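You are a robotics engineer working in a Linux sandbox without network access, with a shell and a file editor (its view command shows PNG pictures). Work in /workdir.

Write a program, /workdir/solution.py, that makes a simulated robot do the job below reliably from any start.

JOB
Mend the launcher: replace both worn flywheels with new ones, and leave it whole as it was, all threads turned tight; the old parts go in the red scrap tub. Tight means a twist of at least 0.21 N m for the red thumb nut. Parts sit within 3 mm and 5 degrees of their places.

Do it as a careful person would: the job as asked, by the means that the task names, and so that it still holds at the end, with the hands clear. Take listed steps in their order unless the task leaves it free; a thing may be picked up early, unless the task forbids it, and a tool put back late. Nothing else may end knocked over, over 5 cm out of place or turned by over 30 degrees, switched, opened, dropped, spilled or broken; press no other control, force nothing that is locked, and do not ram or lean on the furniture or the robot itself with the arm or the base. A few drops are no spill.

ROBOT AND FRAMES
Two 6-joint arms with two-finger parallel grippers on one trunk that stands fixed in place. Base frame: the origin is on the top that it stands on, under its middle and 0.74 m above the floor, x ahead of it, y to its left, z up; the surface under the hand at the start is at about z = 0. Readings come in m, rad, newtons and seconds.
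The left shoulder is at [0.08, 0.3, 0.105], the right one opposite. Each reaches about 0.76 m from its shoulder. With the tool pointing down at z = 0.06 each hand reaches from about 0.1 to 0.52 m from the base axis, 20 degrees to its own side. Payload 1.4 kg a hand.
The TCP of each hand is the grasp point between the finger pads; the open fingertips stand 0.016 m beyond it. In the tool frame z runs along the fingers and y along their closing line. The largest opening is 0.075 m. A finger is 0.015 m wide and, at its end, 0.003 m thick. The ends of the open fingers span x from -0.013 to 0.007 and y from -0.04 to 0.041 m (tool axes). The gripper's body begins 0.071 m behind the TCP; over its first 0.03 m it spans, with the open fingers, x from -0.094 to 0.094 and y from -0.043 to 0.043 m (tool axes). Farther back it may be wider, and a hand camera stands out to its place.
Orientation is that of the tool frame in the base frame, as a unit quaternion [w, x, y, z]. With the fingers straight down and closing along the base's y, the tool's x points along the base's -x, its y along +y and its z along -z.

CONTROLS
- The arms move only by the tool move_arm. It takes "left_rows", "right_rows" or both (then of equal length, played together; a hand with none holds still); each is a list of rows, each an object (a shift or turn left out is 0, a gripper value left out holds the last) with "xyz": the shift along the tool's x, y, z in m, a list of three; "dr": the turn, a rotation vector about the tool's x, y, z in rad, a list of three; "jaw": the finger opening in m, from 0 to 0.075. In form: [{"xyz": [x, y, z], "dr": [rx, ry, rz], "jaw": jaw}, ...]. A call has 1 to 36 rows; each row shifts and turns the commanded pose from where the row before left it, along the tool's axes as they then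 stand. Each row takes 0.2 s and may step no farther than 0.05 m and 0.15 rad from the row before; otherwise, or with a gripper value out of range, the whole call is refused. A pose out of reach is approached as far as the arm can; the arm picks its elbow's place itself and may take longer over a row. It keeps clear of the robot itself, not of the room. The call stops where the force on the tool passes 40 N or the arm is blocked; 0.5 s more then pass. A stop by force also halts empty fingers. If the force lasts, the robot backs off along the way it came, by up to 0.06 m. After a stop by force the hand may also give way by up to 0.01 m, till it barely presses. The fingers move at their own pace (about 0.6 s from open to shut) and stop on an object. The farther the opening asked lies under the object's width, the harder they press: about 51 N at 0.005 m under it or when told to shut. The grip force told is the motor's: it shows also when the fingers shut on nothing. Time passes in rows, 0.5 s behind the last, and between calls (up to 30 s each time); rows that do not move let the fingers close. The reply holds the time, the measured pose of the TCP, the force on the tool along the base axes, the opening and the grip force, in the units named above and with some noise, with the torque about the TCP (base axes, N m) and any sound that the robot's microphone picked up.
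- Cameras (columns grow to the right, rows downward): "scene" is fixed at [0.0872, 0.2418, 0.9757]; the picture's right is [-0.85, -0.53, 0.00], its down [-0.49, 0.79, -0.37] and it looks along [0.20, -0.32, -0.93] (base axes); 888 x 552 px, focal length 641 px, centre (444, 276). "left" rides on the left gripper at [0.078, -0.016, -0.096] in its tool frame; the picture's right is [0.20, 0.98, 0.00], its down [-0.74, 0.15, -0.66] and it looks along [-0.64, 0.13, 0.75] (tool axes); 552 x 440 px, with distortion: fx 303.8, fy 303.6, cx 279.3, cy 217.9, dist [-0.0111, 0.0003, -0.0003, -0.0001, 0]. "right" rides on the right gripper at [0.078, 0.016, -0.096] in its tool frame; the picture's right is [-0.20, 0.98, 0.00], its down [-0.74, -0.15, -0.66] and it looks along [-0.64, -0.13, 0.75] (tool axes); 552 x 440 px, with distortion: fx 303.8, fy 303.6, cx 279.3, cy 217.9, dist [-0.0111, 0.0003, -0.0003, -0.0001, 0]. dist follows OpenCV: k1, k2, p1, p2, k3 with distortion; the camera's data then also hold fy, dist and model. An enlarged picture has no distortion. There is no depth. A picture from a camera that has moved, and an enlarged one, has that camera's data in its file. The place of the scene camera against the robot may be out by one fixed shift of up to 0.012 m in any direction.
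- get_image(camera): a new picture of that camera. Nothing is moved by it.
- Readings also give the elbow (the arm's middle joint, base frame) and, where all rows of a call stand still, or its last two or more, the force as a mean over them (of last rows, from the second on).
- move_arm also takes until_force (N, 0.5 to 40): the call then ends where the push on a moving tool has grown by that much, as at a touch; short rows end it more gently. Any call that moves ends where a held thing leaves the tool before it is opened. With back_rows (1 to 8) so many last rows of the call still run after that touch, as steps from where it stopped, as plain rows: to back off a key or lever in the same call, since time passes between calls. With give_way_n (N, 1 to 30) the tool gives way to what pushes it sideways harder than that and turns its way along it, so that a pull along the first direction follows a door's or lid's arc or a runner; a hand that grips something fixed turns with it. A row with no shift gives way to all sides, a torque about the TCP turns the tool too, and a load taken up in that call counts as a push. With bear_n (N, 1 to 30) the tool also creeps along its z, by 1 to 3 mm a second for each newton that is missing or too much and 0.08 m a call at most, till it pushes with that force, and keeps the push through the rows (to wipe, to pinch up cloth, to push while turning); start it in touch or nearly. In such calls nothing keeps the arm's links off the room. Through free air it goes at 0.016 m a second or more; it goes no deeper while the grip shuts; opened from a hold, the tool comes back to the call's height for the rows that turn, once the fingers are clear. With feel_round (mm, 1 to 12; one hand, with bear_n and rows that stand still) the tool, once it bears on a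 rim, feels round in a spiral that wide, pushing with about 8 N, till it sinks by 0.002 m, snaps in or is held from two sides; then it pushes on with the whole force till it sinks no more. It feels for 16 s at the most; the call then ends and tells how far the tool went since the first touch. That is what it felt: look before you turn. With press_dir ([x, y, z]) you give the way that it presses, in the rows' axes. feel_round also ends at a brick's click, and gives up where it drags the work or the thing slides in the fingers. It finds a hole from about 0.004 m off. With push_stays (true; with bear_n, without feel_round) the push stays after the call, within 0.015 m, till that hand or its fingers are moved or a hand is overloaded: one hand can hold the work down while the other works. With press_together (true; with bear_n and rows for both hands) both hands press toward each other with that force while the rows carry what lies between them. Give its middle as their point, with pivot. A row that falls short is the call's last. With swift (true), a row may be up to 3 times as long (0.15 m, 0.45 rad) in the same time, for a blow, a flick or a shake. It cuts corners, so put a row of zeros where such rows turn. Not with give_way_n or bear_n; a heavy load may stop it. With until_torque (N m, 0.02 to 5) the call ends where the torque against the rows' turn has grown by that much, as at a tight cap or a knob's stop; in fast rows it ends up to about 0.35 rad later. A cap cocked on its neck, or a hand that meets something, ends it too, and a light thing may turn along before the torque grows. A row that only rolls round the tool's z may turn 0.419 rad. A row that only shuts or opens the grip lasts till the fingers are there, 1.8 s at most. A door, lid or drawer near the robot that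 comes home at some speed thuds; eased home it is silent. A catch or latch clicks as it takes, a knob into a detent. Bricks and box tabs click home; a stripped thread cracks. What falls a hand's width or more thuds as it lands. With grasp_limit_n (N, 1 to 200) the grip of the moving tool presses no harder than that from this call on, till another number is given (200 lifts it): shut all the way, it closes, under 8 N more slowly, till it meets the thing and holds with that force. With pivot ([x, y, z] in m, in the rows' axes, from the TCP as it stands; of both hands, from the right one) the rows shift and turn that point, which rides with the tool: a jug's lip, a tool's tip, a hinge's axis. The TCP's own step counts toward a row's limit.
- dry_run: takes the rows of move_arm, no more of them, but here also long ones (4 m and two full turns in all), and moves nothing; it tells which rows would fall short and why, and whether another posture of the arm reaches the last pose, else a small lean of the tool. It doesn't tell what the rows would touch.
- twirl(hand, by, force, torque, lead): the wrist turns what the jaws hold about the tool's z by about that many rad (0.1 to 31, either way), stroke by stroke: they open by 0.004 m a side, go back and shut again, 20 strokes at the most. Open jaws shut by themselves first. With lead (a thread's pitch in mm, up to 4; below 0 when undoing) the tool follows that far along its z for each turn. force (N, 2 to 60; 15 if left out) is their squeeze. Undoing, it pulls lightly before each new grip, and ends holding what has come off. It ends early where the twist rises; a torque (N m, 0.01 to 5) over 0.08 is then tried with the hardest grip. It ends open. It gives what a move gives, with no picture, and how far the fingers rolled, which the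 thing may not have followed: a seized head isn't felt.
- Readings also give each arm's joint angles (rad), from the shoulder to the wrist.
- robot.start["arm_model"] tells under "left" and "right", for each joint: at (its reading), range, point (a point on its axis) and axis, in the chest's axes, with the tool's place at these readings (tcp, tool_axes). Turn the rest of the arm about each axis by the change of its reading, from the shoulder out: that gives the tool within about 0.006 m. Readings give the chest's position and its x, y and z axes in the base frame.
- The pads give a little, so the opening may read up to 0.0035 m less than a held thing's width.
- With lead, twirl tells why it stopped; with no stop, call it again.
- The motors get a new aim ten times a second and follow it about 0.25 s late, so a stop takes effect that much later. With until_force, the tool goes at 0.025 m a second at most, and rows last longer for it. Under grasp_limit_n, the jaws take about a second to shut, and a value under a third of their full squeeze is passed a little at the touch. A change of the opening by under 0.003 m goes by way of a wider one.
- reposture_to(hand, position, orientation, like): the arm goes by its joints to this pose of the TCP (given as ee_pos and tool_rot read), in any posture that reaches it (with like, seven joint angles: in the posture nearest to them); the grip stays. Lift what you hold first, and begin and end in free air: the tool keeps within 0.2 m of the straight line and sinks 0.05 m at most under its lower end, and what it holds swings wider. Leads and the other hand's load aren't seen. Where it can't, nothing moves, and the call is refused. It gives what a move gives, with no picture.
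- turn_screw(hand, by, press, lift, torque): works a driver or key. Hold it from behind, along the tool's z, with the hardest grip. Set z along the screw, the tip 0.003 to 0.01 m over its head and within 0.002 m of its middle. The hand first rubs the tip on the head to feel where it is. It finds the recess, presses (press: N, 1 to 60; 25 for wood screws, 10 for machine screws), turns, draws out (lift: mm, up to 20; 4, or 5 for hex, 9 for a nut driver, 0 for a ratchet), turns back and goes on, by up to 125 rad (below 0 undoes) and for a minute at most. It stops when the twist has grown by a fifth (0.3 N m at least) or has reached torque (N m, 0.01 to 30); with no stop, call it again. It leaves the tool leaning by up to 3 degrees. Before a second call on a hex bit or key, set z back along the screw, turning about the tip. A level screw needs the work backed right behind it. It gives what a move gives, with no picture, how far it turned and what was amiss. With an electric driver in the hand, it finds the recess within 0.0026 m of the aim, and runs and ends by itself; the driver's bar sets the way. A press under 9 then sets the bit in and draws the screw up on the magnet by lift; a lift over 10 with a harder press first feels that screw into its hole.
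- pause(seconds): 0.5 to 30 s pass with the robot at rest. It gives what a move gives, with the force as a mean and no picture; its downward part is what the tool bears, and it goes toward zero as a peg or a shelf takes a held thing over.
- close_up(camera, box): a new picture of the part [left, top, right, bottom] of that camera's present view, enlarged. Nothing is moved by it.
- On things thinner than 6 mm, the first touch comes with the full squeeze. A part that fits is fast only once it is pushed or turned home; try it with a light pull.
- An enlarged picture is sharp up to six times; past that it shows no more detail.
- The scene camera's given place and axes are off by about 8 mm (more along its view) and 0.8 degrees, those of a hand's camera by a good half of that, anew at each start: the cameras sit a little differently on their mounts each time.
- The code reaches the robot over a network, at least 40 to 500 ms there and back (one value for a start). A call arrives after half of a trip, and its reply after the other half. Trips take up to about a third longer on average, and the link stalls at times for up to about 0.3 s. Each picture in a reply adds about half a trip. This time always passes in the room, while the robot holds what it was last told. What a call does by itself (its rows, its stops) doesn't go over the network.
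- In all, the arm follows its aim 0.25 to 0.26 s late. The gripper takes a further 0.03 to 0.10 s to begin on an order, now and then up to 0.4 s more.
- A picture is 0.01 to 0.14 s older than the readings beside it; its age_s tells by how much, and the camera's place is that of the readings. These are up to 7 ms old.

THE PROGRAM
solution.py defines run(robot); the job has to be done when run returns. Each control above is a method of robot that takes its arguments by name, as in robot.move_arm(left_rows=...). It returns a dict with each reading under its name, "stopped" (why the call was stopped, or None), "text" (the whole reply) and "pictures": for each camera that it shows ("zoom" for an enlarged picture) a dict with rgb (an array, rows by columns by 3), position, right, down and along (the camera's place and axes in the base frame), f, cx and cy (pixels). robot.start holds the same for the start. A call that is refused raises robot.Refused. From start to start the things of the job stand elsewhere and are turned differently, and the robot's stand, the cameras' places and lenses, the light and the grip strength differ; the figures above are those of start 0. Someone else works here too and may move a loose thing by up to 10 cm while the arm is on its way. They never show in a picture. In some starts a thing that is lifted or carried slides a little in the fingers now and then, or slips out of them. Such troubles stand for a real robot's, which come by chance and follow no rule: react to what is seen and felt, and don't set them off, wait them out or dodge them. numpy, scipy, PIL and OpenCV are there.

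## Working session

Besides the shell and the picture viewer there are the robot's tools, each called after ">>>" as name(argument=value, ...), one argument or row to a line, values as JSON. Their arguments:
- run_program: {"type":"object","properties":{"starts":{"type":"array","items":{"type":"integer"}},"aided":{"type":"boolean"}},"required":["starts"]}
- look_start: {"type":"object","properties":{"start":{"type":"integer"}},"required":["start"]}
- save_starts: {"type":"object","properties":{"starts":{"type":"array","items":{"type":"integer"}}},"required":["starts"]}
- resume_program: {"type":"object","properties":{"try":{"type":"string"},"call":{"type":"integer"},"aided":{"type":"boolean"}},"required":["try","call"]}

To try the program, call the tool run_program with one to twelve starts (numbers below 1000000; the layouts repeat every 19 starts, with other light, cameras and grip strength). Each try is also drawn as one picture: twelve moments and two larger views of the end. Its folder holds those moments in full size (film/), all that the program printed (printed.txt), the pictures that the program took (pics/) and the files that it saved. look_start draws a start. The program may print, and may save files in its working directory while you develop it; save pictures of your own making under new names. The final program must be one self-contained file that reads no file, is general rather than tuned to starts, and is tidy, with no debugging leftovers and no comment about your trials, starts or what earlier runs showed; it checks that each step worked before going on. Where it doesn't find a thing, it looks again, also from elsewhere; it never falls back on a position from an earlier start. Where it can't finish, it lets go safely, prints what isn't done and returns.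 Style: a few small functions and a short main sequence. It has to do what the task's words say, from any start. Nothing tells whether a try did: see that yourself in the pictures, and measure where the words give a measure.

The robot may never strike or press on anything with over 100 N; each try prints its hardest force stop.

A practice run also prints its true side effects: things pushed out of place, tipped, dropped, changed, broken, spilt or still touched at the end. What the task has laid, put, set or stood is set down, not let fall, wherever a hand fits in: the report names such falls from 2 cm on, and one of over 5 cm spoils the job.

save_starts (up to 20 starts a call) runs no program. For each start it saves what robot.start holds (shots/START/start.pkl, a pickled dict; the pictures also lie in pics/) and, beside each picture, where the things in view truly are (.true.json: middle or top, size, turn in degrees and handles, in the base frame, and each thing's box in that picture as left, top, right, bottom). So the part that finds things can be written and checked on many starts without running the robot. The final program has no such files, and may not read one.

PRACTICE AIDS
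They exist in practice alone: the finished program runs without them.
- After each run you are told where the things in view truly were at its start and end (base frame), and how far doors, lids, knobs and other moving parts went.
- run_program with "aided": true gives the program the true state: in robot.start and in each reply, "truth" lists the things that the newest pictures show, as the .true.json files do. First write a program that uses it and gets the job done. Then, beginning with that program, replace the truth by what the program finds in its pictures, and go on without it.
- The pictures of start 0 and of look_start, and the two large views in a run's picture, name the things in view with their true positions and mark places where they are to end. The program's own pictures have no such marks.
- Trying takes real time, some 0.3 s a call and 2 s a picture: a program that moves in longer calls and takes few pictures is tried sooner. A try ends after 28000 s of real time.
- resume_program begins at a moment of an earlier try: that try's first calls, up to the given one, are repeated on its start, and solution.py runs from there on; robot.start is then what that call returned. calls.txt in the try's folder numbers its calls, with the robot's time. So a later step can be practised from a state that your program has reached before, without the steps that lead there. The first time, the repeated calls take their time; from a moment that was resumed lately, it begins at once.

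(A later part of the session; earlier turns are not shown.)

```bash
cd /workdir; cat src/f_*.py src/g_*.py
```

```text
# ---------------------------------------------------------------- choosing hands, holds and places

ROLLS = np.arange(-2.2, 2.21, 0.1)
TILTS = np.arange(-0.3, 0.71, 0.1)


def holds(kind):
    """The tool poses, in a thing's frame, in which it may be gripped."""
    return [pointing_down(kind.grip.height * UP, yaw, tilt) @ pose(-kind.grip.depth * UP)
            for tilt in TILTS for yaw in ((0, np.pi) if kind is GUARD else (0,))]


def tilt_of(hold):
    return np.arccos(min(1, -hold[2, 2]))


def tools(hand, kind, hold, places, rolls=ROLLS):
    """For each place the tool poses that hold a thing there; a round one may be held from any side."""
    if kind is GUARD:
        return upright(places)[..., None, :, :] @ hold
    return pose(places[..., None, :3, 3]) @ turned(np.add.outer(hand.polar(places)[1], rolls)) @ hold


def is_seat(place):
    return place[2, 3] > 0.05


def awkwardness(heights, hand, kind, hold, places):
    """The cost of each of those tool poses; infinite if out of reach or in the way of something."""
    poses = tools(hand, kind, hold, places)
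    lift = kind.grip.entry + 0.01 if is_seat(places[0]) else 0.03
    slack = np.minimum(hand.slack(poses), hand.slack(raised(poses, lift)))
    cost, reached = np.full(slack.shape, np.inf), slack > 0
    tight = tightness(heights, poses[reached], hand_points(kind.grip.width + 0.012))
    cost[reached] = np.where(tight < 1, 3 * tight ** 2, np.inf) + np.maximum(0, 1 - slack[reached] / 0.2) ** 2
    return cost


def widest_arc(cost):
    """The first and last index of the longest run of rolls that are easy enough to turn a nut through."""
    edges = np.flatnonzero(np.diff(np.r_[0, cost < 1, 0])).reshape(-1, 2)
    return max(edges - [0, 1], key=np.ptp, default=(0, 0))


def costs(heights, hand, kind, hold, places):
    """As awkwardness, but a nut on its stud is met in the middle of the arc that the hand can turn through."""
    cost = awkwardness(heights, hand, kind, hold, places)
    if kind is NUT and is_seat(places[0]):
        first, last = widest_arc(cost[0])
        cost[:] = np.inf
        if last - first >= 6:
            cost[0, (first + last) // 2] = 30 / (last - first)
    return cost + 2 * tilt_of(hold)


def table_spots(bench, thing):
    x, y = np.mgrid[0.12:0.43:0.025, -0.55:0.56:0.025].reshape(2, -1)
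    yaws = np.radians(range(0, 360, 15) if thing.kind is GUARD else [0])
    spots = (pose(np.c_[x, y, 0 * x])[:, None] @ turned(yaws)).reshape(-1, 4, 4)
    return spots[tightness(bench.heights(thing), spots, underside(thing.kind)) == 0]


def tub_spots(bench, thing):
    spots = bench.tub.place @ pose(np.array([[x, 0, 0.004] for x in (-0.04, -0.033, 0.033, 0.04)]))
    return spots[tightness(bench.heights(thing), spots, underside(thing.kind)) < 0.9]


def seat_spots(bench, thing):
    return (bench.launcher.place @ thing.seat)[None]


def plan(bench, thing, spots):
    """The hand and hold that take a thing to one of the spots (None: anywhere on the table).

    If there is none, it gives the hand and hold for a first leg, and the spots from which the rest can be done.
    """
    heights, grips = bench.heights(thing), [(hand, hold) for hand in bench.hands for hold in holds(thing.kind)]

    def rate(places, wanted=np.zeros(len(grips))):
        return np.array([costs(heights, hand, thing.kind, hold, places).min(1) + extra if extra < np.inf
                         else np.full(len(places), np.inf) for (hand, hold), extra in zip(grips, wanted)])

    take = rate(thing.place[None])[:, 0]
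    if spots is not None and not len(spots):
        raise Trouble(f"there is no room for the {thing.name}")
    give = 0 * np.isinf(take) if spots is None else rate(spots).min(1)
    if min(take + give) < np.inf:
        return *grips[np.argmin(take + give)], None
    stops = table_spots(bench, thing)
    onward = rate(stops, give).min(0)
    both = rate(stops, take) + onward
    if both.min() == np.inf:
        raise Trouble(f"no hand can take the {thing.name} there")
    best = both.min(1).argmin()
    return *grips[best], stops[both[best] < both.min() + 0.3]


# ---------------------------------------------------------------- moving about and looking

SAFE_HEIGHT = 0.19
OPEN = 0.075
# Radius, azimuth and roll about an arm's base, counted outward.
SURVEY = [(0.2, 0.6, 1.2), (0.2, 0.6, 0.5), (0.2, 0.6, -0.2), (0.2, 0.1, 0), (0.2, -0.6, 0.9),
          (0.25, -0.8, 0), (0.3, -0.8, -0.9), (0.2, -0.6, -1.2), (0.2, 0, -1.2)]
# Shifts of the hand, backward, sideways and up, for another look at the same thing.
VIEWPOINTS = [(0, 0, 0), (-0.03, 0, 0.03), (0, 0.07, 0.02), (0, -0.07, 0.02), (0.05, 0, 0.05)]


def crossing(hand, goal, height):
    """The level part of a way to the goal: nearly straight, but clear of the arm's base."""
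    ends = np.array([hand.tool, goal])
    ends = hand.leaned(raised(ends, np.maximum(0, height - ends[:, 2, 3])))
    (q0, q1), ((r0, r1), (a0, a1)) = hand.joints(ends), hand.polar(ends)
    share = np.linspace(0, 1, 2 + int(max(abs(q1 - q0)) / 0.11))
    way = hand.at(q0 + share[:, None] * (q1 - q0))
    radius, azimuth = hand.polar(way)
    straight = (r0 + share * (r1 - r0)) * np.cos((a1 - a0) / 2) / np.cos((a1 - a0) * (share - 0.5))
    way[:, :2, 3] += (np.maximum(straight, min(r0, r1, 0.22)) - radius)[:, None] * np.c_[np.cos(azimuth), np.sin(azimuth)]
    way[:, 2, 3] = np.interp(share, (0, 1), ends[:, 2, 3])
    return hand.leaned(way)


def column(hand, T, height):
    """The way straight up from T to a height."""
    rises = np.linspace(0, height - T[2, 3], 1 + int(abs(height - T[2, 3]) / 0.03 + 0.9))
    return hand.leaned(raised(T, rises))


def travel(bench, hand, goal):
    """Goes up, across on the lowest clear level, and down to the goal, leaning where it must."""
    points, heights = hand_points(hand.opening), bench.heights()
    if hand.load:
        points = np.vstack([points, apply(inv(hand.hold), underside(hand.load.kind))])
    levels = (SAFE_HEIGHT,) if bench.launcher.place is None else (0.07, 0.11, 0.15, 0.17, 0.19, 0.21, 0.23)
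    ways = [crossing(hand, goal, height) for height in levels]
    way = min(ways, key=lambda way: tightness(heights, raised(way, -0.025), points).max() + way[:, 2, 3].mean())
    up, down = column(hand, hand.tool, way[0, 2, 3]), column(hand, goal, way[-1, 2, 3])[::-1]
    hand.play(*up[1:], *way[1:], *down[1:], catch_up=0.3)


def come_down(bench, hand, T, within):
    if apart(hand.tool, T) > 0.015:
        travel(bench, hand, raised(T, 0.025))
    hand.settle(T, within)


def park(bench, hand):
    aside = hand.station(0.2, 0.9 * hand.outward, SAFE_HEIGHT)
    if apart(hand.tool, aside) > 0.04:
        travel(bench, hand, aside)


def survey(bench, farther):
    """Takes pictures of the whole table with each hand in turn."""
    views = []
    for hand in bench.hands:
        park(bench, hand)
    for hand in bench.hands:
        shots = []
        hand.play(OPEN)
        for radius, azimuth, roll in SURVEY:
            travel(bench, hand, hand.station(radius + farther, (azimuth + 4 * farther) * hand.outward,
                                             SAFE_HEIGHT, roll * hand.outward))
            shots.append(hand.shoot())
        if hand.wood is None:
            hand.get_to_know(shots)
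        views += [hand.view(shot) for shot in shots]
        park(bench, hand)
    return views


def search(bench, thing, views=()):
    """Finds a thing in the pictures at hand, else in new ones; gives the pictures that showed it."""
    for farther in (0.0, 0.05, -0.04):
        views = views or survey(bench, farther)
        if bench.find(views, thing):
            return views
        views = ()
    raise GiveUp(f"the {thing.name} is not to be found")


def calibrate(bench, hand):
    """Looks at the launcher with the wrist at several rolls, which shows the errors of the hand's readings."""
    radius, azimuth = min(hand.polar(nut.place) for nut in bench.nuts)
    for back, height, roll in ((0.04, 0.19, -0.9), (0.0, 0.17, 0.0), (0.02, 0.175, 0.9)):
        travel(bench, hand, hand.station(min(radius, 0.42) - back, azimuth, height, roll * hand.outward))
        bench.locate(hand.view(), bench.launcher)
    park(bench, hand)


def look(bench, hand, target, near):
    """Locates the target from the pose near, else from round about, and checks the load.

    It gives how far the target stands off its seat, if it is on the launcher.
    """
    seated = target is not None and target.on is bench.launcher
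    missing = anchor = bench.launcher if seated else target
    for shift in VIEWPOINTS:
        travel(bench, hand, pose(rotate(turned(heading(near)), shift)) @ near)
        view = hand.view()
        if hand.load:
            hand.check_load(view)
        doubt = bench.locate(view, anchor) if anchor else 0.0
        bench.note_table(view)
        if doubt is None:
            continue
        seen = bench.off_seat(view, target) if seated else 0.0
        if seen is None:
            missing = missing and target
            continue
        missing, rise = None, seen
        if doubt < (0.0012 if anchor is bench.launcher else 0.003):
            break
    if missing:
        missing.lost, missing.on = True, None
        raise Trouble(f"the {missing.name} is not where it was")
    return rise
```

```bash
cd /workdir; cat src/h_*.py src/i_*.py; cat dev/debug.py; cat dev/n.sh dev/build.sh
```

```text
# ---------------------------------------------------------------- thumb nuts

TIGHT = 0.28  # N m read beyond the wrist's friction; leaves room for the reading's error
AJAR = 0.042


def nut_arc(bench, hand, nut, hold):
    """The lowest and highest roll through which the hand can turn a nut on its stud."""
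    cost = awkwardness(bench.heights(nut), hand, NUT, hold, seat_spots(bench, nut))[0]
    low, high = ROLLS[list(widest_arc(cost))]
    if high - low < 0.4:
        raise Trouble("there is no room to turn the thumb nut")
    return low, high


def stroke(hand, nut, hold, rolls, turns, jaw, squeeze):
    """Sets the jaws, then rolls about the stud, at the height of a nut that is so many turns off its seat."""
    steps = int(abs(rolls[1] - rolls[0]) * (1 + 4 * tilt_of(hold)) / 0.42) + 2
    way = tools(hand, NUT, hold, nut.place, np.linspace(*rolls, steps))
    way = raised(way, np.clip(PITCH * np.linspace(*turns, steps), 0, THREAD))
    hand.play(jaw, *way[1:], swing=0.44, swift=True, grasp_limit_n=squeeze)
    if jaw == 0 and not hand.holds(nut):
        raise Trouble("the thumb nut is not between the fingers")
    return way[-1]


def unscrew(bench, hand, nut, hold, roll, turns):
    """Turns a nut off its thread, stroke by stroke; ends holding it, and gives the tool's pose."""
    low, high = nut_arc(bench, hand, nut, hold)
    while turns < 10:
        before, turns = turns, turns + (high - roll) / (2 * np.pi)
        top = stroke(hand, nut, hold, (roll, high), (before, turns), 0, 30)
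        if PITCH * turns > THREAD + 0.0003:
            height = hand.tool[2, 3]
            hand.play(raised(top, 0.008), raised(top, 0.008))
            if hand.tool[2, 3] - height > 0.0035:
                return top
            hand.play(top)
        stroke(hand, nut, hold, (high, low), (turns, turns), AJAR, 30)
        roll = low
    raise Trouble("the thumb nut does not come off")


def screw(bench, hand, nut, hold, roll, turns):
    """Runs a nut down its stud and turns it tight; the light grip slips before the thread can strip."""
    low, high = nut_arc(bench, hand, nut, hold)
    stroke(hand, nut, hold, (roll, low), (turns, turns), AJAR, 20)
    friction, squeeze, twist_now = hand.steady_twist(), 20, 0
    while turns > -4 and squeeze < 40:
        roll = min(high, low + max(1.2, 2 * np.pi * turns))
        stroke(hand, nut, hold, (low, roll), (turns, turns), AJAR, squeeze)
        before, turns = turns, turns - (roll - low) / (2 * np.pi)
        stroke(hand, nut, hold, (roll, low), (before - 1, turns - 1), 0, squeeze)
        if turns < 1:
            twist_before, twist_now = twist_now, hand.steady_twist() - friction
            if twist_now > TIGHT:
                return
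            squeeze += 3 * (min(twist_before, twist_now) > 0.12)
    raise Trouble("the thumb nut does not get tight")


# ---------------------------------------------------------------- taking and putting

def approach(bench, hand, thing, hold):
    """Looks at a thing and brings the fingers round it; gives the tool's pose and roll, and the thing's rise."""
    choice = costs(bench.heights(thing), hand, thing.kind, hold, thing.place[None]).argmin()
    planned = tools(hand, thing.kind, hold, thing.place)[choice]
    hand.play(OPEN)
    rise = look(bench, hand, thing, raised(planned, 0.05))
    grip, rise = tools(hand, thing.kind, hold, thing.place)[choice], rise * (rise > 0.002)
    if apart(planned, grip) > 0.012 or abs(twist(inv(planned) @ grip)[5]) > 0.1:
        raise Trouble(f"the {thing.name} has moved")
    hand.play(thing.kind.grip.width + 0.018)
    come_down(bench, hand, raised(grip, rise + 0.022), 0.003)
    hand.settle(raised(grip, rise), 0.001)
    if thing.on is bench.launcher:
        bench.launcher_pushed()
    return raised(grip, rise), ROLLS[choice], rise


def pick(bench, hand, thing, hold):
    """Takes a thing from the table or off the launcher."""
    grip, roll, rise = approach(bench, hand, thing, hold)
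    clearance = thing.kind.grip.entry - rise if thing.on is bench.launcher else 0.015
    if thing.on is bench.launcher and thing.kind is NUT:
        grip, clearance = unscrew(bench, hand, thing, hold, roll, rise / PITCH), NUT.grip.entry - THREAD
    else:
        hand.play(0, grasp_limit_n=200)
        if not hand.holds(thing):
            raise Trouble(f"the fingers missed the {thing.name}")
    hand.load, hand.hold, thing.place, thing.on = thing, hold, None, None
    hand.play(*column(hand, grip, grip[2, 3] + clearance + 0.022)[1:])
    if not hand.holds(thing) or hand.tool[2, 3] < grip[2, 3] + clearance:
        raise Trouble(f"the {thing.name} did not come along")


def aim(bench, hand, spots, landmark, height):
    """Takes the load over the best spot and looks from there; gives the tool's final pose."""
    thing = hand.load
    cost = costs(bench.heights(), hand, thing.kind, hand.hold, spots) + 2 * apart(spots, hand.tool)[:, None]
    if not len(spots) or cost.min() == np.inf:
        raise Trouble(f"the {thing.name} cannot be put down as it is held")
    best, choice = np.unravel_index(cost.argmin(), cost.shape)
    spot, before = spots[best], landmark and landmark.place
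    planned = tools(hand, thing.kind, hand.hold, spot)[choice]
    look(bench, hand, landmark, raised(planned, height))
    if landmark:
        spot = landmark.place @ inv(before) @ spot
    elif tightness(bench.heights(), spot, underside(thing.kind)) > 0.6:
        raise Trouble(f"something lies where the {thing.name} was to go")
    goal = tools(hand, thing.kind, hand.hold, spot)[choice]
    if apart(planned, goal) > 0.02 or hand.slack(goal) < -0.04:
        raise Trouble(f"the place for the {thing.name} has shifted")
    return goal


def withdraw(hand, T, opening):
    """Eases off to T, opens the fingers and lifts them clear."""
    hand.play(T, opening)
    hand.play(*column(hand, T, T[2, 3] + 0.04)[1:], OPEN)


def let_go(bench, hand, goal, on=None):
    """Leaves the load where it has come to rest over the goal, and looks at it; gives its rise off its seat."""
    thing, hand.load, rest = hand.load, None, raised(goal, -hand.miss(goal)[2])
    thing.on = on
    bench.set_place(thing, on.place @ thing.seat if on else upright(rest @ inv(hand.hold)))
    withdraw(hand, rest, thing.kind.grip.width + 0.009)
    return look(bench, hand, thing, raised(goal, 0.055))


def set_down(bench, hand, spots, landmark=None):
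    """Sets the load down on the table or in the tub."""
    goal = aim(bench, hand, spots, landmark, 0.06)
    come_down(bench, hand, raised(goal, 0.04 if landmark else 0.02), 0.002)
    hand.play(*raised(goal, np.array([0.012, 0.006, 0.002, -0.002, -0.006, -0.006])))
    if hand.miss(goal)[2] < -0.012:
        raise Trouble(f"something is under the {hand.load.name}")
    let_go(bench, hand, goal)


def started(bench, hand):
    """Whether all of the load has sunk below the top of its shaft or studs."""
    thing = hand.load
    if thing.kind is GUARD:
        hand.check_load(hand.view())
    highest = apply(inv(bench.launcher.place @ thing.seat) @ hand.tool @ inv(hand.hold), underside(thing.kind))[:, 2].max()
    return highest < thing.kind.grip.entry - 0.0045


def slide_on(bench, hand):
    """Gets the load started on its shaft or studs; gives the tool's pose at the seat."""
    thing, entry = hand.load, hand.load.kind.grip.entry
    for _ in range(4):
        goal = aim(bench, hand, seat_spots(bench, thing), bench.launcher, entry + 0.02)
        come_down(bench, hand, raised(goal, entry + 0.004), 0.0006)
        bench.launcher_pushed()
        probe = entry - np.array([0.0, 0.004, 0.008, 0.012, 0.012])
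        hand.play(*raised(goal, probe))
        if started(bench, hand):
            return goal
        hand.play(raised(goal, entry - 0.002))
        hand.feel_for_hole()
        goal = pose(-hand.miss(goal)[:3] * [1, 1, 0]) @ goal
        hand.play(*raised(goal, probe[-2:]))
        if started(bench, hand):
            return goal
        hand.play(raised(goal, entry + 0.02))
    raise Trouble(f"the {thing.name} does not go on")


def mount(bench, hand):
    """Puts a flywheel or the guard home on the launcher, or a nut on the start of its thread."""
    thing, goal = hand.load, slide_on(bench, hand)
    if thing.kind is GUARD:
        hand.play(*raised(goal, np.array([0.006, 0.001, -0.004, -0.004])))
    if thing.kind is NEW:
        for push in (-0.012, -0.002, 0.007, 0.014, 0.021):
            hand.play(raised(goal, -push))
            if "snap" in hand.text:
                break
    if let_go(bench, hand, goal, bench.launcher) > 0.0025 + THREAD * (thing.kind is NUT):
        raise Trouble(f"the {thing.name} does not sit right")


# ---------------------------------------------------------------- the job

def make_safe(bench, hand):
    """After a trouble: sets down what the hand still holds, and gets the fingers clear."""
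    thing = hand.load
    for _ in range(3):
        if hand.load and hand.holds(thing):
            with suppress(Trouble):
                set_down(bench, hand, table_spots(bench, thing))
    if hand.load and hand.holds(thing):
        with suppress(Trouble):
            hand.play(*column(hand, hand.tool, 0.012), until_force=15)
    if hand.load:
        hand.load, below = None, upright(hand.tool @ inv(hand.hold))
        bench.set_place(thing, raised(below, -below[2, 3]))
    hand.sent = None
    withdraw(hand, hand.tool, min(OPEN, hand.opening + 0.012))


def get_ready(bench, thing, spots):
    """Plans a step, and takes the other hand out of the way."""
    hand, hold, stops = plan(bench, thing, spots)
    park(bench, bench.hands[hand is bench.hands[0]])
    bench.busy = hand
    return hand, hold, stops


def set_aside(bench, thing):
    if thing.on is bench.launcher:
        hand, hold, _ = get_ready(bench, thing, None)
        pick(bench, hand, thing, hold)
        set_down(bench, hand, table_spots(bench, thing))
    return True


def scrap(bench, wheel):
    spots = tub_spots(bench, wheel)
    hand, hold, stops = get_ready(bench, wheel, spots)
    pick(bench, hand, wheel, hold)
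    set_down(bench, hand, *((spots, bench.tub) if stops is None else (stops,)))
    inside = inv(bench.tub.place) @ wheel.place
    if (abs(inside[:2, 3]) < (0.06, 0.03)).all():
        wheel.on, wheel.seat = bench.tub, inside
    return wheel.on is bench.tub


def fit_on(bench, thing):
    hand, hold, stops = get_ready(bench, thing, seat_spots(bench, thing))
    pick(bench, hand, thing, hold)
    if stops is None:
        mount(bench, hand)
    else:
        set_down(bench, hand, stops)
    return thing.on is bench.launcher


def tighten(bench, nut):
    if nut.on is not bench.launcher and not fit_on(bench, nut):
        return False
    hand, hold, _ = get_ready(bench, nut, None)
    grip, roll, rise = approach(bench, hand, nut, hold)
    screw(bench, hand, nut, hold, roll, rise / PITCH)
    hand.sent = None
    withdraw(hand, hand.tool, AJAR)
    if look(bench, hand, nut, raised(grip, 0.05 - rise)) > 0.002:
        raise Trouble("the thumb nut is not down on the guard")
    return True


def persist(bench, step, thing):
    """Does a step until it has worked, starting over after each trouble."""
    for _ in range(8):
        bench.busy = None
        try:
            for wanted in (bench.launcher, bench.tub, thing):
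                if wanted.lost:
                    search(bench, wanted)
            if step(bench, thing):
                return
        except Trouble as trouble:
            print(f"Trying again: {trouble}.")
            if bench.busy:
                with suppress(Trouble):
                    make_safe(bench, bench.busy)
            else:
                thing.lost = thing.on is None
    raise GiveUp(f"every attempt with the {thing.name} failed")


def get_bearings(bench, launcher):
    """Finds the launcher, calibrates both hands on it, then finds the rest and the free table."""
    views = search(bench, launcher)
    for view in views:
        bench.locate(view, launcher)
        bench.note_table(view)
    for hand in bench.hands:
        calibrate(bench, hand)
    for thing in (bench.tub, *bench.new):
        search(bench, thing, views)
    bench.bare[:] = False
    for view in views:
        bench.note_table(view)
    for new, worn in zip(*(sorted(wheels, key=lambda wheel: wheel.place[1, 3]) for wheels in (bench.new, bench.worn))):
        new.seat = worn.seat
    return True


def run(robot):
    bench = Bench(robot)
    to_do = [(get_bearings, bench.launcher)]
    to_do += [(set_aside, thing) for thing in (*bench.nuts, bench.guard)]
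    to_do += [(scrap, wheel) for wheel in bench.worn]
    to_do += [(fit_on, thing) for thing in (*bench.new, bench.guard)]
    to_do += [(tighten, nut) for nut in bench.nuts]
    try:
        while to_do:
            persist(bench, *to_do[0])
            del to_do[0]
        print("The launcher is mended.")
    except (GiveUp, robot.Refused) as reason:
        print(f"Stopping: {reason}. Not done:",
              ", ".join(f"{step.__name__.replace('_', ' ')} ({thing.name})" for step, thing in to_do))
    for hand in bench.hands:
        with suppress(Trouble, robot.Refused):
            if hand.load:
                make_safe(bench, hand)
            park(bench, hand)


# ======== dev logging
import pickle as _pk, time as _time, functools as _ft
np.set_printoptions(precision=2, suppress=True, linewidth=220)
_S = dict(t=0, n=0, truth=None, calls=0, bench=None, t0=_time.time())
def note(*a):
    with open('notes.txt', 'a') as f: print(f"[{_S['calls']} {_S['t']:.0f}]", *a, file=f)
class _Robot:
    def __init__(s, r): s._r = r; s.start = r.start; s.Refused = r.Refused
    def __getattr__(s, k):
        f = getattr(s._r, k)
        def g(*a, **kw):
            r = f(*a, **kw); _S['calls'] += 1; _S['t'] = r.get('t', _S['t']); _S['truth'] = r.get('truth', _S['truth']); _S['last'] = r
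            extra = [l for l in r['text'].split('\n') if not l.startswith(('left_', 'right_', 'chest', 't:', 'left joints', 'right joints'))]
            if k != 'get_image' and (extra or r['stopped']): note('      reply', r['stopped'], ' | '.join(extra)[:260])
            return r
        return g
def _truth(*names):
    return ' '.join(f"<{t['name'][:5]} {np.array(t.get('centre', t.get('top'))) * 1000} {t['yaw']} {t.get('tilt')}>" for t in _S['truth'] or [] if any(n in t['name'] for n in names))
def _changes():
    now = {f"<{t['name'].replace('red ', '')[:5]} {' '.join(str(round(v * 1000)) for v in t.get('centre', t.get('top')))} y{t['yaw']:.0f} t{t.get('tilt')}>" for t in _S['truth'] or []}
    new = now - _S.setdefault('seen', set()); _S['seen'] |= now
    return ' '.join(sorted(new))
def _draw(view, T, parts, tag):
    im = view.image.astype(np.uint8); hidden = view.hidden.copy()
    for p in parts:
        e, u, n = view.outline(apply(T, p.points), hidden); view.cover(hidden, apply(T, p.points)); ok = np.zeros(len(u), bool)
        if p.inside and len(u):
            w, ok = view.borders(p, u, n, 3); ok &= np.linalg.norm(w - u, axis=1) < 1.2
        for a, o in zip(u, ok): cv2.circle(im, tuple(np.rint(a * 16).astype(int).tolist()), 10, ((0, 255, 255) if o else (255, 255, 0)) if p.inside else (0, 0, 255), -1, cv2.LINE_AA, 4)
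    cv2.imwrite(f"fit_{getattr(view, 'call', 0):04d}_{tag}.jpg", im[:340, :, ::-1])
def _wrap(owner, name, after=None, before=None):
    f = getattr(owner, name) if owner else globals()[name]
    @_ft.wraps(f)
    def g(*a, **k):
        pre = before(*a, **k) if before else None
        r = f(*a, **k)
        if after: after(r, pre, *a, **k)
        return r
    setattr(owner, name, g) if owner else globals().__setitem__(name, g)
def _mm(T): return T[:3, 3] * 1000
def _fit(r, pre, view, *a, **k): _S['fits'] = _S.get('fits', []) + [f'{r.good}/{r.shown}']
_wrap(View, 'fit', _fit)
def _fits():
    f = _S.get('fits', []); _S['fits'] = []; return ','.join(f)
def _view(r, pre, hand, shot=None):
    r.call = _S['calls'] if shot is None else shot[0].get('call', 0)
_wrap(Hand, 'view', _view)
def _shoot(r, pre, hand):
    r[0]['call'] = _S['calls']
    with open('shots.pkl', 'ab') as f: _pk.dump(dict(call=_S['calls'], side=hand.side, shot=r, errors=hand.errors.copy(), mount=hand.mount, wood=hand.wood, hold=hand.hold, load=hand.load and hand.load.name, truth=_S['truth']), f)
_wrap(Hand, 'shoot', _shoot)
def _loc(r, pre, bench, view, thing):
    fits = _fits()
    if r is None and view.call != _S['calls']: return
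    P = inv(view.hand.camera(view)) @ thing.place; e = adjoint(view.hand.mount @ pre) @ twist(inv(pre) @ P)
    d = _mm(thing.place) - _mm(view.hand.camera(view) @ pre)
    note(f"    locate {thing.name} {view.hand.side[0]}{view.call} {fits} sd={r and round(r * 1000, 1)} at {_mm(thing.place)} yaw {np.degrees(heading(thing.place)):.1f} d={d}" + (f" e={e[:3] * 1000} {np.degrees(e[3:])}" if thing.kind is LAUNCHER else ''))
    _draw(view, P, bench.parts(thing), thing.name.split()[0] + ('' if r else '_no'))
_wrap(Bench, 'locate', _loc, lambda bench, view, thing: (_fits(), bench.expected(view, thing)[0])[1])
def _cl(r, pre, hand, view):
    old, hidden = pre; d = twist(inv(old) @ hand.hold); c = _mm(inv(hand.hold)) - _mm(inv(old))
    note(f"    load {hand.load.name} {_fits()} shift {c} turn {np.degrees(-d[3:])}")
    keep, view.hidden = view.hidden, hidden; _draw(view, inv(hand.hold @ hand.mount), hand.load.kind.parts, 'held'); view.hidden = keep
_wrap(Hand, 'check_load', _cl, lambda hand, view: (_fits(), (hand.hold, view.hidden.copy()))[1])
_wrap(Bench, 'off_seat', lambda r, pre, b, v, t: note(f"    off_seat {t.name} {_fits()} {r and round(r * 1000, 1)}"))
def _play(r, pre, hand, *steps, **k):
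    P = [s for s in steps if not np.isscalar(s)]; m = hand.miss(P[-1]) if P else np.zeros(6); L = _S['last']
    note(f"      {hand.side[0]} {len(steps)} at {_mm(hand.tool).round(1)} miss {(m[:3] * 1000).round(1)} {np.degrees(m[3:]).round(1)} f {np.array(L[hand.side + '_contact_force'])} m {hand.twist} w {hand.opening * 1000:.1f} g {L[hand.side + '_grip_force']}")
_wrap(Hand, 'play', _play)
_wrap(Hand, 'steady_twist', lambda r, pre, h: note('    twist', round(r, 3), 'first', pre, 'last', h.twist, _truth('nut')), lambda h: h.twist)
_wrap(Hand, 'feel_for_hole', lambda r, pre, h: note('    FEEL', _mm(h.tool)))
_wrap(None, 'plan', lambda r, pre, b, t, s: note(f"  plan {t.name} at {_mm(t.place)} {r[0].side} tilt {tilt_of(r[1]):.1f} relay {r[2] is not None}"))
for _n in ('pick', 'set_down', 'mount', 'slide_on', 'unscrew', 'screw', 'calibrate', 'survey', 'make_safe', 'let_go'):
    _wrap(None, _n, (lambda n: lambda r, pre, *a, **k: note(f"  {n} done", _changes()))(_n), (lambda n: lambda *a, **k: note(f"  {n}"))(_n))
def _dump(bench, step, thing):
    note(f"MOVE {_S['n']} {step.__name__} {thing.name}  real {_time.time() - _S['t0']:.0f}")
    st = dict(state=bench.state, doubt=bench.doubt, bare=bench.bare, hands=[(h.mount, h.wood) for h in bench.hands], calls=_S['calls'],
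              things=[(t.place, t.seat, t.lost, t.on and bench.things.index(t.on)) for t in bench.things], new=[bench.things.index(t) for t in bench.new])
    _pk.dump(st, open(f"state_{_S['n']:02d}.pkl", 'wb')); _S['n'] += 1
_wrap(None, 'persist', None, _dump)
_wrap(None, 'started', lambda r, pre, b, h: note('    started', r, (apply(inv(b.launcher.place @ h.load.seat) @ h.tool @ inv(h.hold), underside(h.load.kind))[:, 2].max() * 1000 - h.load.kind.grip.entry * 1000).round(1)))
def print(*a, _p=print, **k):
    if 'file' not in k: note('!!', *a)
    _p(*a, **k)
_run = run
def run(robot):
    import traceback
    try: _run(_Robot(robot))
    except Exception:
        note(traceback.format_exc()); print(traceback.format_exc()[-500:])
    note('END real', round(_time.time() - _S['t0']))
#!/bin/bash
# n.sh RUN [from to [all]]
f=/workdir/runs/$1/notes.txt
if [ -n "$4" ]; then awk -F'[][ ]' -v a=$2 -v b=$3 '$2>=a && $2<=b' $f | cut -c1-170
elif [ -n "$2" ]; then awk -F'[][ ]' -v a=$2 -v b=$3 '$2>=a && $2<=b' $f | grep -v '^\[[0-9 ]*\]       [lr] [0-9]' | grep -vE '^\[[0-9 ]*\]   [a-z_]*( done )?$' | cut -c1-170
else grep -E '!!|END|started|FEEL|Error|reply' $f | grep -vE 'heard: (pop|snap)$' | cut -c1-170; fi
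#!/bin/bash
cd /workdir
if [ "$1" = final ]; then cat src/*.py > solution.py; else cat src/*.py dev/debug.py $1 > solution.py; fi
python3 -m pyflakes solution.py 2>/dev/null; python3 -c "import ast;ast.parse(open('solution.py').read())"; wc -l solution.py
```

```bash
cd /workdir; grep -nE 'MOVE|  screw' runs/022_start0/notes.txt | cut -c1-120; echo; cat runs/022_start0/printed.txt; ls runs/022_start0 | grep -v fit_ | tr '\n' ' '; ls exp dev
```

```text
1:[0 0] MOVE 0 get_bearings launcher  real 0
58:[57 122] MOVE 1 set_aside thumb nut  real 169
112:[100 244] MOVE 2 set_aside thumb nut  real 343
183:[160 416] MOVE 3 set_aside guard  real 564
209:[177 449] MOVE 4 scrap worn flywheel  real 600
237:[194 476] MOVE 5 scrap worn flywheel  real 633
264:[210 504] MOVE 6 fit_on new flywheel  real 670
298:[231 538] MOVE 7 fit_on new flywheel  real 717
334:[254 584] MOVE 8 fit_on guard  real 767
377:[282 623] MOVE 9 tighten thumb nut  real 812
421:[311 675]   screw
506:[418 880]   screw done <launc 214 89 62 y-98 t0> <new f 207 39 69 y94 t0> <new f 221 140 69 y43 t0> <thumb 198 -20 1
512:[422 886] MOVE 10 tighten thumb nut  real 1199
552:[447 932]   screw
604:[506 1117]   screw done <thumb 229 198 115 y-12 t0>

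The launcher is mended.
calls.txt film film.png notes.txt pics printed.txt shots.pkl solution.py state_00.pkl state_01.pkl state_02.pkl state_03.pkl state_04.pkl state_05.pkl state_06.pkl state_07.pkl state_08.pkl state_09.pkl state_10.pkl dev:
base.py
build.sh
bund.py
col.py
col2.py
collect.py
cov.py
debug.py
dims.py
e1.py
e10.py
e11.py
e12.py
e2.py
e3.py
e4.py
e5.py
e6.py
e7.py
e8.py
e9.py
fing.pkl
fing.py
fit1.pkl
hist.py
kin.py
layouts.py
lib0.py
lib1.py
lib2.py
m18.py
m18b.py
mont.py
n.sh
p1.py
t1.py
t2.py
t3.py
t4.py
t5.py
v1.py
v2.py
v3.py
vis0.py
xs.py

exp:
e1.py
e2.py
```

```bash
cd /workdir; dev/n.sh 022_start2; dev/n.sh 022_start1 | head -30
```

```text
[224 529]     started False -1.6
[226 547]       reply None the left tool went since the first touch: [0.0003, -0.0013, -0.0001]
[226 547]     FEEL [243.19 -39.01 109.21]
[227 548]     started False -2.6
[237 564]     started False -3.6
[239 583]       reply None the left tool went since the first touch: [0.0002, -0.0013, -0.0001]
[239 583]     FEEL [242.99 -38.56 108.9 ]
[240 584]     started False -3.1
[248 596]     started True -10.7
[271 635]     started True -9.7
[299 678]     started False 0.8
[301 697]       reply stopped in row 2 (left hand): it sank and bears again, or is held from two sides; the commanded pose is now the measured one the left tool went sinc
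[301 697]     FEEL [280.15   7.56 116.57]
[303 698]     started True -8.9
[322 732]     started True -10.0
[417 922] !! Trying again: the thumb nut does not get tight.
[528 1114]     started True -8.5
[613 1303] !! The launcher is mended.
[614 1308] END real 1710
[224 565] !! Trying again: the launcher is not where it was.
[278 647] !! Trying again: the launcher is not where it was.
[332 729] !! Trying again: the launcher is not where it was.
[386 809] !! Trying again: the launcher is not where it was.
[440 890] !! Trying again: the launcher is not where it was.
[494 971] !! Trying again: the launcher is not where it was.
[548 1051] !! Trying again: the launcher is not where it was.
[602 1132] !! Trying again: the launcher is not where it was.
[604 1134] !! Stopping: every attempt with the worn flywheel failed. Not done: scrap (worn flywheel), fit on (new flywheel), fit on (new flywheel), fit on (guard), tighte
[605 1138] END real 1399
```

```bash
cd /workdir; dev/n.sh 022_start0 300 420 all | cut -c1-200
```

```text
[300 661]       r 5 at [198.4 -14.3 149. ] miss [ 0.6 -0.8  0.4] [-0.1 -0.1 -0.4] f [1.5 1.3 1.5] m 0.03 w 28.0 g 50.8
[301 663]       r 5 at [199.6 -15.2 136.6] miss [-0.6  0.2 -3.3] [-0.8  0.7 -0.2] f [-0.1  0.6  0.1] m 0.0 w 28.0 g 51.5
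[301 663]     started True -8.4
[301 663]   slide_on done <thumb 198 -19 125 y-40 t1>
[301 663]   let_go
[302 664]       r 2 at [199.4 -15.6 136.3] miss [-0.3  0.6  0.3] [-0.3  0.3 -0.3] f [-1.  -1.1 -1.5] m 0.08 w 38.9 g 0.1
[303 666]       r 3 at [198.7 -16.6 176.8] miss [ 0.3  1.5 -0.1] [-0.5  0.5 -0.3] f [ 0.1 -2.8 -2.4] m 0.03 w 75.0 g 0.1
[304 667]       r 1 at [199.4 -15.8 185.2] miss [-0.4  0.7 -0.9] [-0.3  0.2 -0.3] f [-1.  -3.2 -2.7] m 0.0 w 75.0 g 0.1
[305 667]     locate launcher r305 194/248,194/248,195/248 sd=0.4 at [214.41  93.53  -0.6 ] yaw 82.3 d=[-0.23 -1.06 -0.66] e=[-0.45 -0.32 -0.13] [-0.02  0.46  0.  ]
[305 667]     off_seat thumb nut 41/45,41/45,41/45 6.0
[305 667]   let_go done <thumb 198 -19 123 y-41 t0>
[305 667]   mount done 
[305 667]   plan thumb nut at [200.08 -14.81 108.12] right tilt 0.1 relay False
[306 669]       r 1 at [199.6 -15.7 185.3] miss [0. 0. 0.] [0. 0. 0.] f [ 0.  -1.3 -0.9] m 0.01 w 75.0 g 0.1
[307 670]       r 1 at [199.9 -14.8 179.1] miss [-0.3 -0.9 -0. ] [ 0.2  0.1 -0. ] f [0.7 2.  0.7] m 0.03 w 75.0 g 0.0
[308 670]     locate launcher r308 192/252,192/252,192/252 sd=0.4 at [215.48  93.99  -0.47] yaw 82.2 d=[ 0.51 -0.81 -0.52] e=[-0.34 -0.28 -0.04] [0.09 0.3  0.16]
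[308 670]     off_seat thumb nut 40/46,40/46,40/46 6.0
[309 672]       r 1 at [199.9 -14.9 178.4] miss [0. 0. 0.] [0. 0. 0.] f [1.  2.7 0.7] m 0.02 w 47.9 g 0.0
[310 674]       r 5 at [200.3 -14.8 157.7] miss [-0.1 -0.6 -0.6] [ 0.1 -0.2 -0.1] f [0.8 1.3 1. ] m -0.01 w 47.9 g 0.1
[311 675]       r 5 at [199.7 -15.2 135. ] miss [ 0.4 -0.1  0. ] [ 0.   0.2 -0.1] f [1.7 1.7 0.4] m -0.01 w 47.9 g 0.0
[311 675]   screw
[312 677]       r 6 at [198.6 -12.7 134.8] miss [ 1.1 -1.5  0.3] [-0.1  0.  -0.6] f [0.9 1.1 1.5] m 0.04 w 42.0 g 0.0
[314 679]     twist 0.027 first 0.04 last 0.02 <red t [220. 298.   7.] -51.0 0> <red t [198. -19. 123.] -41.0 0>
[315 682]       r 11 at [202.3 -14.  135.1] miss [-0.8 -1.  -0.1] [-0.4  0.4  0.4] f [0.9 3.8 1.9] m -0.06 w 42.0 g 0.1
[316 686]       r 11 at [199.1 -15.1 133.5] miss [ 0.6  0.9 -0.3] [ 0.3 -0.2 -0.7] f [-0.4 -0.1 -0.7] m 0.06 w 28.6 g 19.4
[317 689]       r 11 at [202.6 -13.6 134.3] miss [-1.2 -1.4  0.1] [-0.1  0.2  0.8] f [1.  2.9 0.6] m -0.02 w 41.7 g 0.2
[318 693]       r 11 at [199.1 -15.  132.6] miss [0.6 0.8 0. ] [ 0.3 -0.1 -0.7] f [2.7 3.8 1.6] m 0.05 w 29.1 g 19.9
[319 696]       r 11 at [203.3 -14.6 133.6] miss [-1.8 -0.4  0.3] [-0.2  0.1  0.7] f [1.5 2.1 1.2] m -0.02 w 42.0 g 0.2
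[320 699]       r 11 at [198.2 -15.  131.6] miss [1.5 0.8 0.5] [ 0.2 -0.4 -0.8] f [-0.4 -1.  -0.1] m 0.09 w 28.6 g 19.6
[321 702]       r 11 at [202.5 -14.5 132.3] miss [-1.  -0.5  1. ] [-0.1  0.4  0.6] f [1.5 4.8 2.2] m -0.01 w 41.7 g 0.0
[322 706]       r 11 at [197.8 -15.  131.2] miss [1.8 0.8 0.3] [ 0.2 -0.2 -0.7] f [0.6 2.6 0.8] m 0.09 w 29.1 g 16.3
[323 709]       r 11 at [203.5 -13.8 131.8] miss [-2.  -1.2  1. ] [-0.3  0.5  0.8] f [ 0.2  0.1 -0.4] m -0.04 w 42.0 g 0.0
[324 712]       r 11 at [198.3 -15.  130.7] miss [1.4 0.8 0.2] [-0.1 -0.2 -0.5] f [1.2 4.2 3.5] m 0.06 w 28.6 g 19.2
[325 716]       r 11 at [202.5 -14.4 131.5] miss [-1.  -0.6  0.7] [-0.3  0.3  0.7] f [0.1 2.9 2.8] m -0.03 w 41.7 g 0.0
[326 719]       r 11 at [198.2 -15.1 130.2] miss [1.4 0.9 0.1] [ 0.  -0.4 -0.9] f [0.1 1.1 1.5] m 0.1 w 29.1 g 19.6
[327 722]       r 11 at [202.1 -14.4 130.8] miss [-0.7 -0.5  0.8] [-0.2  0.4  0.7] f [0.5 4.9 3.6] m -0.07 w 42.0 g 0.0
[328 726]       r 11 at [199.1 -15.3 129.5] miss [0.6 1.1 0.2] [ 0.1  0.2 -0.7] f [1.4 3.4 2.3] m 0.08 w 28.6 g 19.5
[329 729]       r 11 at [202.6 -13.4 129.7] miss [-1.2 -1.5  1.3] [-0.3  0.4  0.6] f [1.6 3.6 1.4] m -0.01 w 41.7 g 0.1
[330 732]       r 11 at [199.1 -15.3 129.1] miss [0.6 1.1 0.1] [ 0.1 -0.  -0.6] f [2.  3.8 1.8] m 0.09 w 29.1 g 16.7
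[331 735]       r 11 at [202.4 -14.7 129.7] miss [-0.9 -0.2  0.7] [-0.1  0.2  0.7] f [ 1.   2.2 -0.6] m -0.04 w 42.0 g 0.1
[332 739]       r 11 at [198.3 -15.2 129.1] miss [ 1.4  1.  -0.1] [ 0.1 -0.  -0.7] f [-2.1 -0.2  0. ] m 0.03 w 28.6 g 19.0
[334 741]     twist 0.047 first 0.03 last 0.07 <red t [220. 298.   7.] -51.0 0> <red t [198. -19. 117.] -89.0 0>
[335 744]       r 11 at [202.3 -14.1 129.7] miss [-0.8 -0.8  0.1] [-0.1  0.2  0.7] f [1.5 3.7 2.1] m -0.04 w 42.6 g 0.0
[336 748]       r 11 at [199.3 -15.7 127.9] miss [0.4 1.5 1.1] [ 0.2  0.1 -0.6] f [-2.5 -5.  -1.5] m 0.1 w 29.1 g 19.8
[338 750]     twist 0.067 first 0.1 last 0.03 <red t [220. 298.   7.] -51.0 0> <red t [198. -19. 117.] 107.0 0>
[339 752]       r 6 at [200.3 -17.4 129.7] miss [-0.2  2.1 -0.4] [0.1 0.3 0.5] f [-0.1 -0.7  0.1] m -0.06 w 42.0 g 0.0
[340 755]       r 6 at [198.3 -14.8 128.9] miss [1.4 0.6 0.1] [-0.   0.1 -0.7] f [2.9 5.2 3.4] m 0.08 w 28.6 g 20.2
[342 757]     twist 0.073 first 0.08 last 0.05 <red t [220. 298.   7.] -51.0 0> <red t [198. -19. 117.] 31.0 0>
[343 759]       r 5 at [200.2 -16.9 129. ] miss [-0.2  1.6  0. ] [-0.1  0.3  0.5] f [2.6 4.  1.9] m -0.08 w 42.6 g 0.1
[344 761]       r 5 at [199.5 -15.5 128.8] miss [0.1 1.3 0.2] [-0.  -0.  -0.5] f [1.2 3.  1.2] m 0.05 w 28.6 g 18.7
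[346 763]     twist 0.033 first 0.05 last 0.03 <red t [220. 298.   7.] -51.0 0> <red t [198. -19. 116.] -37.0 0>
[347 765]       r 5 at [199.5 -17.4 128.6] miss [0.5 2.1 0.4] [-0.2  0.1  0.7] f [2.1 2.8 0.4] m 0.02 w 41.7 g 0.1
[348 768]       r 5 at [199.2 -15.3 127.9] miss [0.5 1.1 1.1] [ 0.3  0.2 -0.8] f [-1.6 -3.9 -2.8] m 0.09 w 29.1 g 16.5
[350 770]     twist 0.06 first 0.09 last 0.05 <red t [220. 298.   7.] -51.0 0> <red t [198. -19. 116.] -104.0 0>
[351 772]       r 5 at [200.4 -17.2 129.3] miss [-0.4  1.9 -0.3] [-0.1  0.3  0.5] f [-1.8 -3.  -2.4] m -0.02 w 42.0 g 0.1
[352 774]       r 5 at [199.4 -15.  129.2] miss [ 0.3  0.8 -0.2] [ 0.5  0.3 -0.7] f [ 1.1 -1.4 -0.6] m 0.1 w 28.8 g 18.9
[354 777]     twist 0.067 first 0.1 last 0.04 <red t [220. 298.   7.] -51.0 0> <red t [198. -19. 116.] -172.0 0>
[355 778]       r 5 at [200.4 -17.5 128.8] miss [-0.3  2.2  0.2] [-0.3  0.3  0.8] f [-1.7 -4.9 -1.4] m -0.07 w 42.0 g 0.2
[356 781]       r 5 at [199.8 -15.3 129.1] miss [-0.2  1.1 -0.1] [-0.1 -0.2 -0.6] f [2.9 3.5 5. ] m 0.1 w 28.3 g 19.4
[358 783]     twist 0.067 first 0.1 last 0.04 <red t [220. 298.   7.] -51.0 0> <red t [198. -19. 116.] 121.0 0>
[359 785]       r 5 at [200.  -16.8 129. ] miss [0.  1.5 0. ] [-0.1  0.3  0.4] f [0.2 1.2 0.3] m -0.05 w 42.3 g 0.0
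[360 787]       r 5 at [199.6 -15.4 129. ] miss [ 0.1  1.2 -0. ] [ 0.1  0.3 -0.7] f [1.6 1.7 1.6] m 0.06 w 28.8 g 19.2
[362 790]     twist 0.063 first 0.06 last 0.06 <red t [220. 298.   7.] -51.0 0> <red t [198. -19. 115.] 51.0 0>
[363 792]       r 5 at [200.9 -17.4 129.4] miss [-0.8  2.1 -0.4] [0.1 0.3 0.7] f [1.7 1.4 0.7] m -0.01 w 41.7 g 0.0
[364 794]       r 5 at [199.4 -15.2 129.2] miss [ 0.3  1.  -0.2] [ 0.2  0.3 -0.7] f [1.2 1.4 2.3] m 0.09 w 29.1 g 19.8
[366 796]     twist 0.08 first 0.09 last 0.08 <red t [220. 298.   7.] -51.0 0> <red t [199. -19. 115.] -16.0 0>
[367 798]       r 5 at [200.9 -17.9 129.7] miss [-0.9  2.7 -0.6] [-0.   0.1  0.5] f [-0.2  1.  -0.3] m -0.07 w 42.0 g 0.0
[368 800]       r 5 at [198.7 -15.6 129.6] miss [ 0.9  1.4 -0.6] [ 0.   0.  -1.9] f [3.2 5.8 2.7] m 0.36 w 28.6 g 19.0
[370 803]     twist 0.24 first 0.36 last 0.2 <red t [220. 298.   7.] -51.0 0> <red t [199. -19. 115.] -60.0 0>
[371 804]       r 5 at [200.7 -17.6 129.2] miss [-0.7  2.3 -0.2] [-0.2  0.3  0.6] f [0.6 0.6 0. ] m -0.02 w 42.3 g 0.1
[372 807]       r 5 at [198.6 -15.3 129.3] miss [ 1.   1.1 -0.2] [-0.  -0.2 -1.2] f [1.9 3.2 2.8] m 0.12 w 28.8 g 16.1
[374 809]     twist 0.08 first 0.12 last 0.1 <red t [220. 298.   7.] -51.0 0> <red t [199. -19. 115.] -65.0 0>
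[375 811]       r 5 at [199.4 -17.4 128.4] miss [0.6 2.1 0.6] [0.  0.2 0.7] f [-2.  -4.8 -3.9] m -0.04 w 42.6 g 0.1
[376 813]       r 5 at [198.2 -15.1 128.6] miss [1.5 0.9 0.4] [ 0.3  0.3 -1.6] f [ 0.1 -0.5 -0.1] m 0.16 w 29.1 g 19.5
[378 816]     twist 0.13 first 0.16 last 0.1 <red t [220. 298.   7.] -51.0 0> <red t [199. -19. 115.] -67.0 0>
[379 817]       r 5 at [200.3 -17.1 129.1] miss [-0.3  1.8 -0.1] [-0.1  0.2  0.7] f [1.4 2.9 2.1] m -0.03 w 41.7 g 0.2
[380 820]       r 5 at [197.4 -15.1 128.7] miss [2.2 0.9 0.3] [ 0.   0.2 -1.6] f [0.9 3.2 2.9] m 0.17 w 29.1 g 19.4
[382 822]     twist 0.157 first 0.17 last 0.13 <red t [220. 298.   7.] -51.0 0> <red t [199. -19. 115.] -68.0 0>
[383 824]       r 5 at [199.8 -17.8 129.8] miss [ 0.2  2.5 -0.8] [-0.   0.3  0.5] f [-0.7 -2.3 -2.5] m -0.06 w 42.0 g 0.0
[384 826]       r 5 at [198.8 -15.5 128.8] miss [0.8 1.3 0.2] [ 0.2 -0.2 -1.5] f [0.8 1.8 2.8] m 0.17 w 29.1 g 15.8
[386 828]     twist 0.143 first 0.17 last 0.15 <red t [220. 298.   7.] -51.0 0> <red t [198. -19. 115.] -68.0 0>
[387 830]       r 5 at [200.6 -18.1 129.5] miss [-0.6  2.9 -0.5] [-0.   0.1  0.9] f [-0.1 -2.2 -1.4] m -0.05 w 41.7 g 0.1
[388 833]       r 5 at [198.1 -15.6 129. ] miss [1.6 1.4 0.1] [ 0.   0.1 -1.4] f [0.5 1.3 1.6] m 0.13 w 28.8 g 16.7
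[390 835]     twist 0.127 first 0.13 last 0.12 <red t [220. 298.   7.] -51.0 0> <red t [198. -19. 115.] -68.0 0>
[391 837]       r 5 at [200.5 -16.3 128.9] miss [-0.5  1.   0.1] [-0.1  0.4  0.5] f [-2.  -5.  -2.9] m -0.12 w 42.0 g 0.1
[392 839]       r 5 at [197.9 -15.4 128.9] miss [1.8 1.2 0.1] [ 0.1 -0.2 -1.6] f [1.4 1.3 2.2] m 0.19 w 29.1 g 19.8
[394 842]     twist 0.163 first 0.19 last 0.15 <red t [220. 298.   7.] -51.0 0> <red t [198. -20. 115.] -69.0 0>
[395 844]       r 5 at [199.7 -17.2 128.5] miss [0.3 1.9 0.5] [0.1 0.3 0.5] f [-1.7 -5.3 -3.2] m -0.03 w 42.0 g 0.1
[396 846]       r 5 at [198.2 -15.7 128.1] miss [1.5 1.5 0.9] [ 0.4  0.  -1.5] f [0.5 0.6 0.6] m 0.17 w 29.1 g 16.4
[398 849]     twist 0.157 first 0.17 last 0.13 <red t [220. 298.   7.] -51.0 0> <red t [198. -20. 115.] -69.0 0>
[399 851]       r 5 at [199.5 -18.5 128.4] miss [0.5 3.2 0.6] [0.  0.2 0.8] f [-1.9 -2.1 -2. ] m -0.02 w 42.0 g 0.2
[400 853]       r 5 at [197.9 -15.6 128.6] miss [1.8 1.4 0.4] [ 0.1  0.  -2. ] f [1.4 2.2 2.3] m 0.24 w 29.1 g 20.0
[402 855]     twist 0.177 first 0.24 last 0.16 <red t [220. 298.   7.] -51.0 0> <red t [198. -20. 115.] -69.0 0>
[403 857]       r 5 at [200.5 -17.2 129.3] miss [-0.5  1.9 -0.3] [0.  0.2 0.7] f [1.5 1.9 1.3] m -0.07 w 42.0 g 0.2
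[404 859]       r 5 at [197.3 -15.5 129. ] miss [2.4 1.3 0. ] [ 0.  -0.1 -2.2] f [1.8 1.8 3.2] m 0.25 w 29.1 g 24.1
[406 862]     twist 0.227 first 0.25 last 0.21 <red t [220. 298.   7.] -51.0 0> <red t [198. -20. 115.] -69.0 0>
[407 863]       r 5 at [200.5 -16.5 128.7] miss [-0.5  1.2  0.3] [0.  0.2 0.8] f [-2.7 -4.5 -2.9] m -0.06 w 42.0 g 0.1
[408 866]       r 5 at [197.7 -15.7 128.6] miss [2.  1.5 0.4] [ 0.4  0.2 -2.2] f [1.6 1.8 2.6] m 0.27 w 29.1 g 26.0
[410 868]     twist 0.23 first 0.27 last 0.17 <red t [220. 298.   7.] -51.0 0> <red t [198. -20. 115.] -70.0 0>
[411 870]       r 5 at [200.2 -16.8 129.3] miss [-0.2  1.5 -0.3] [-0.1  0.3  0.5] f [0.5 0.5 1.3] m -0.05 w 42.0 g 0.2
[412 872]       r 5 at [198.2 -15.8 129.1] miss [ 1.5  1.6 -0.1] [ 0.3  0.1 -2.6] f [3.  3.1 2.7] m 0.33 w 29.1 g 30.6
[414 874]     twist 0.293 first 0.33 last 0.25 <red t [220. 298.   7.] -51.0 0> <red t [198. -20. 115.] -73.0 0>
[415 876]       r 5 at [200.5 -17.1 129.2] miss [-0.5  1.8 -0.2] [0.  0.2 0.7] f [-2.3 -3.2 -2.5] m -0.07 w 42.0 g 0.2
[416 878]       r 5 at [197.  -15.8 129. ] miss [ 2.7  1.6 -0. ] [ 0.2 -0.1 -2.8] f [-1.1 -2.8 -3.3] m 0.37 w 29.1 g 29.0
[418 880]     twist 0.317 first 0.37 last 0.27 <red t [220. 298.   7.] -51.0 0> <red t [198. -20. 115.] -73.0 0>
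[418 880]   screw done <launc 214 89 62 y-98 t0> <new f 207 39 69 y94 t0> <new f 221 140 69 y43 t0> <thumb 198 -20 115 y-73 t0>
[419 882]       r 2 at [197.3 -13.9 128.5] miss [-0.5 -1.7  0.5] [-0.2  0.2  1.5] f [-2.  -0.9 -1.2] m 0.06 w 42.0 g 0.0
[420 883]       r 3 at [198.3 -15.6 167.8] miss [-1.5  0.   1.3] [-0.5  0.2  2.1] f [-0.6 -1.8 -2. ] m 0.05 w 75.0 g 0.0
```

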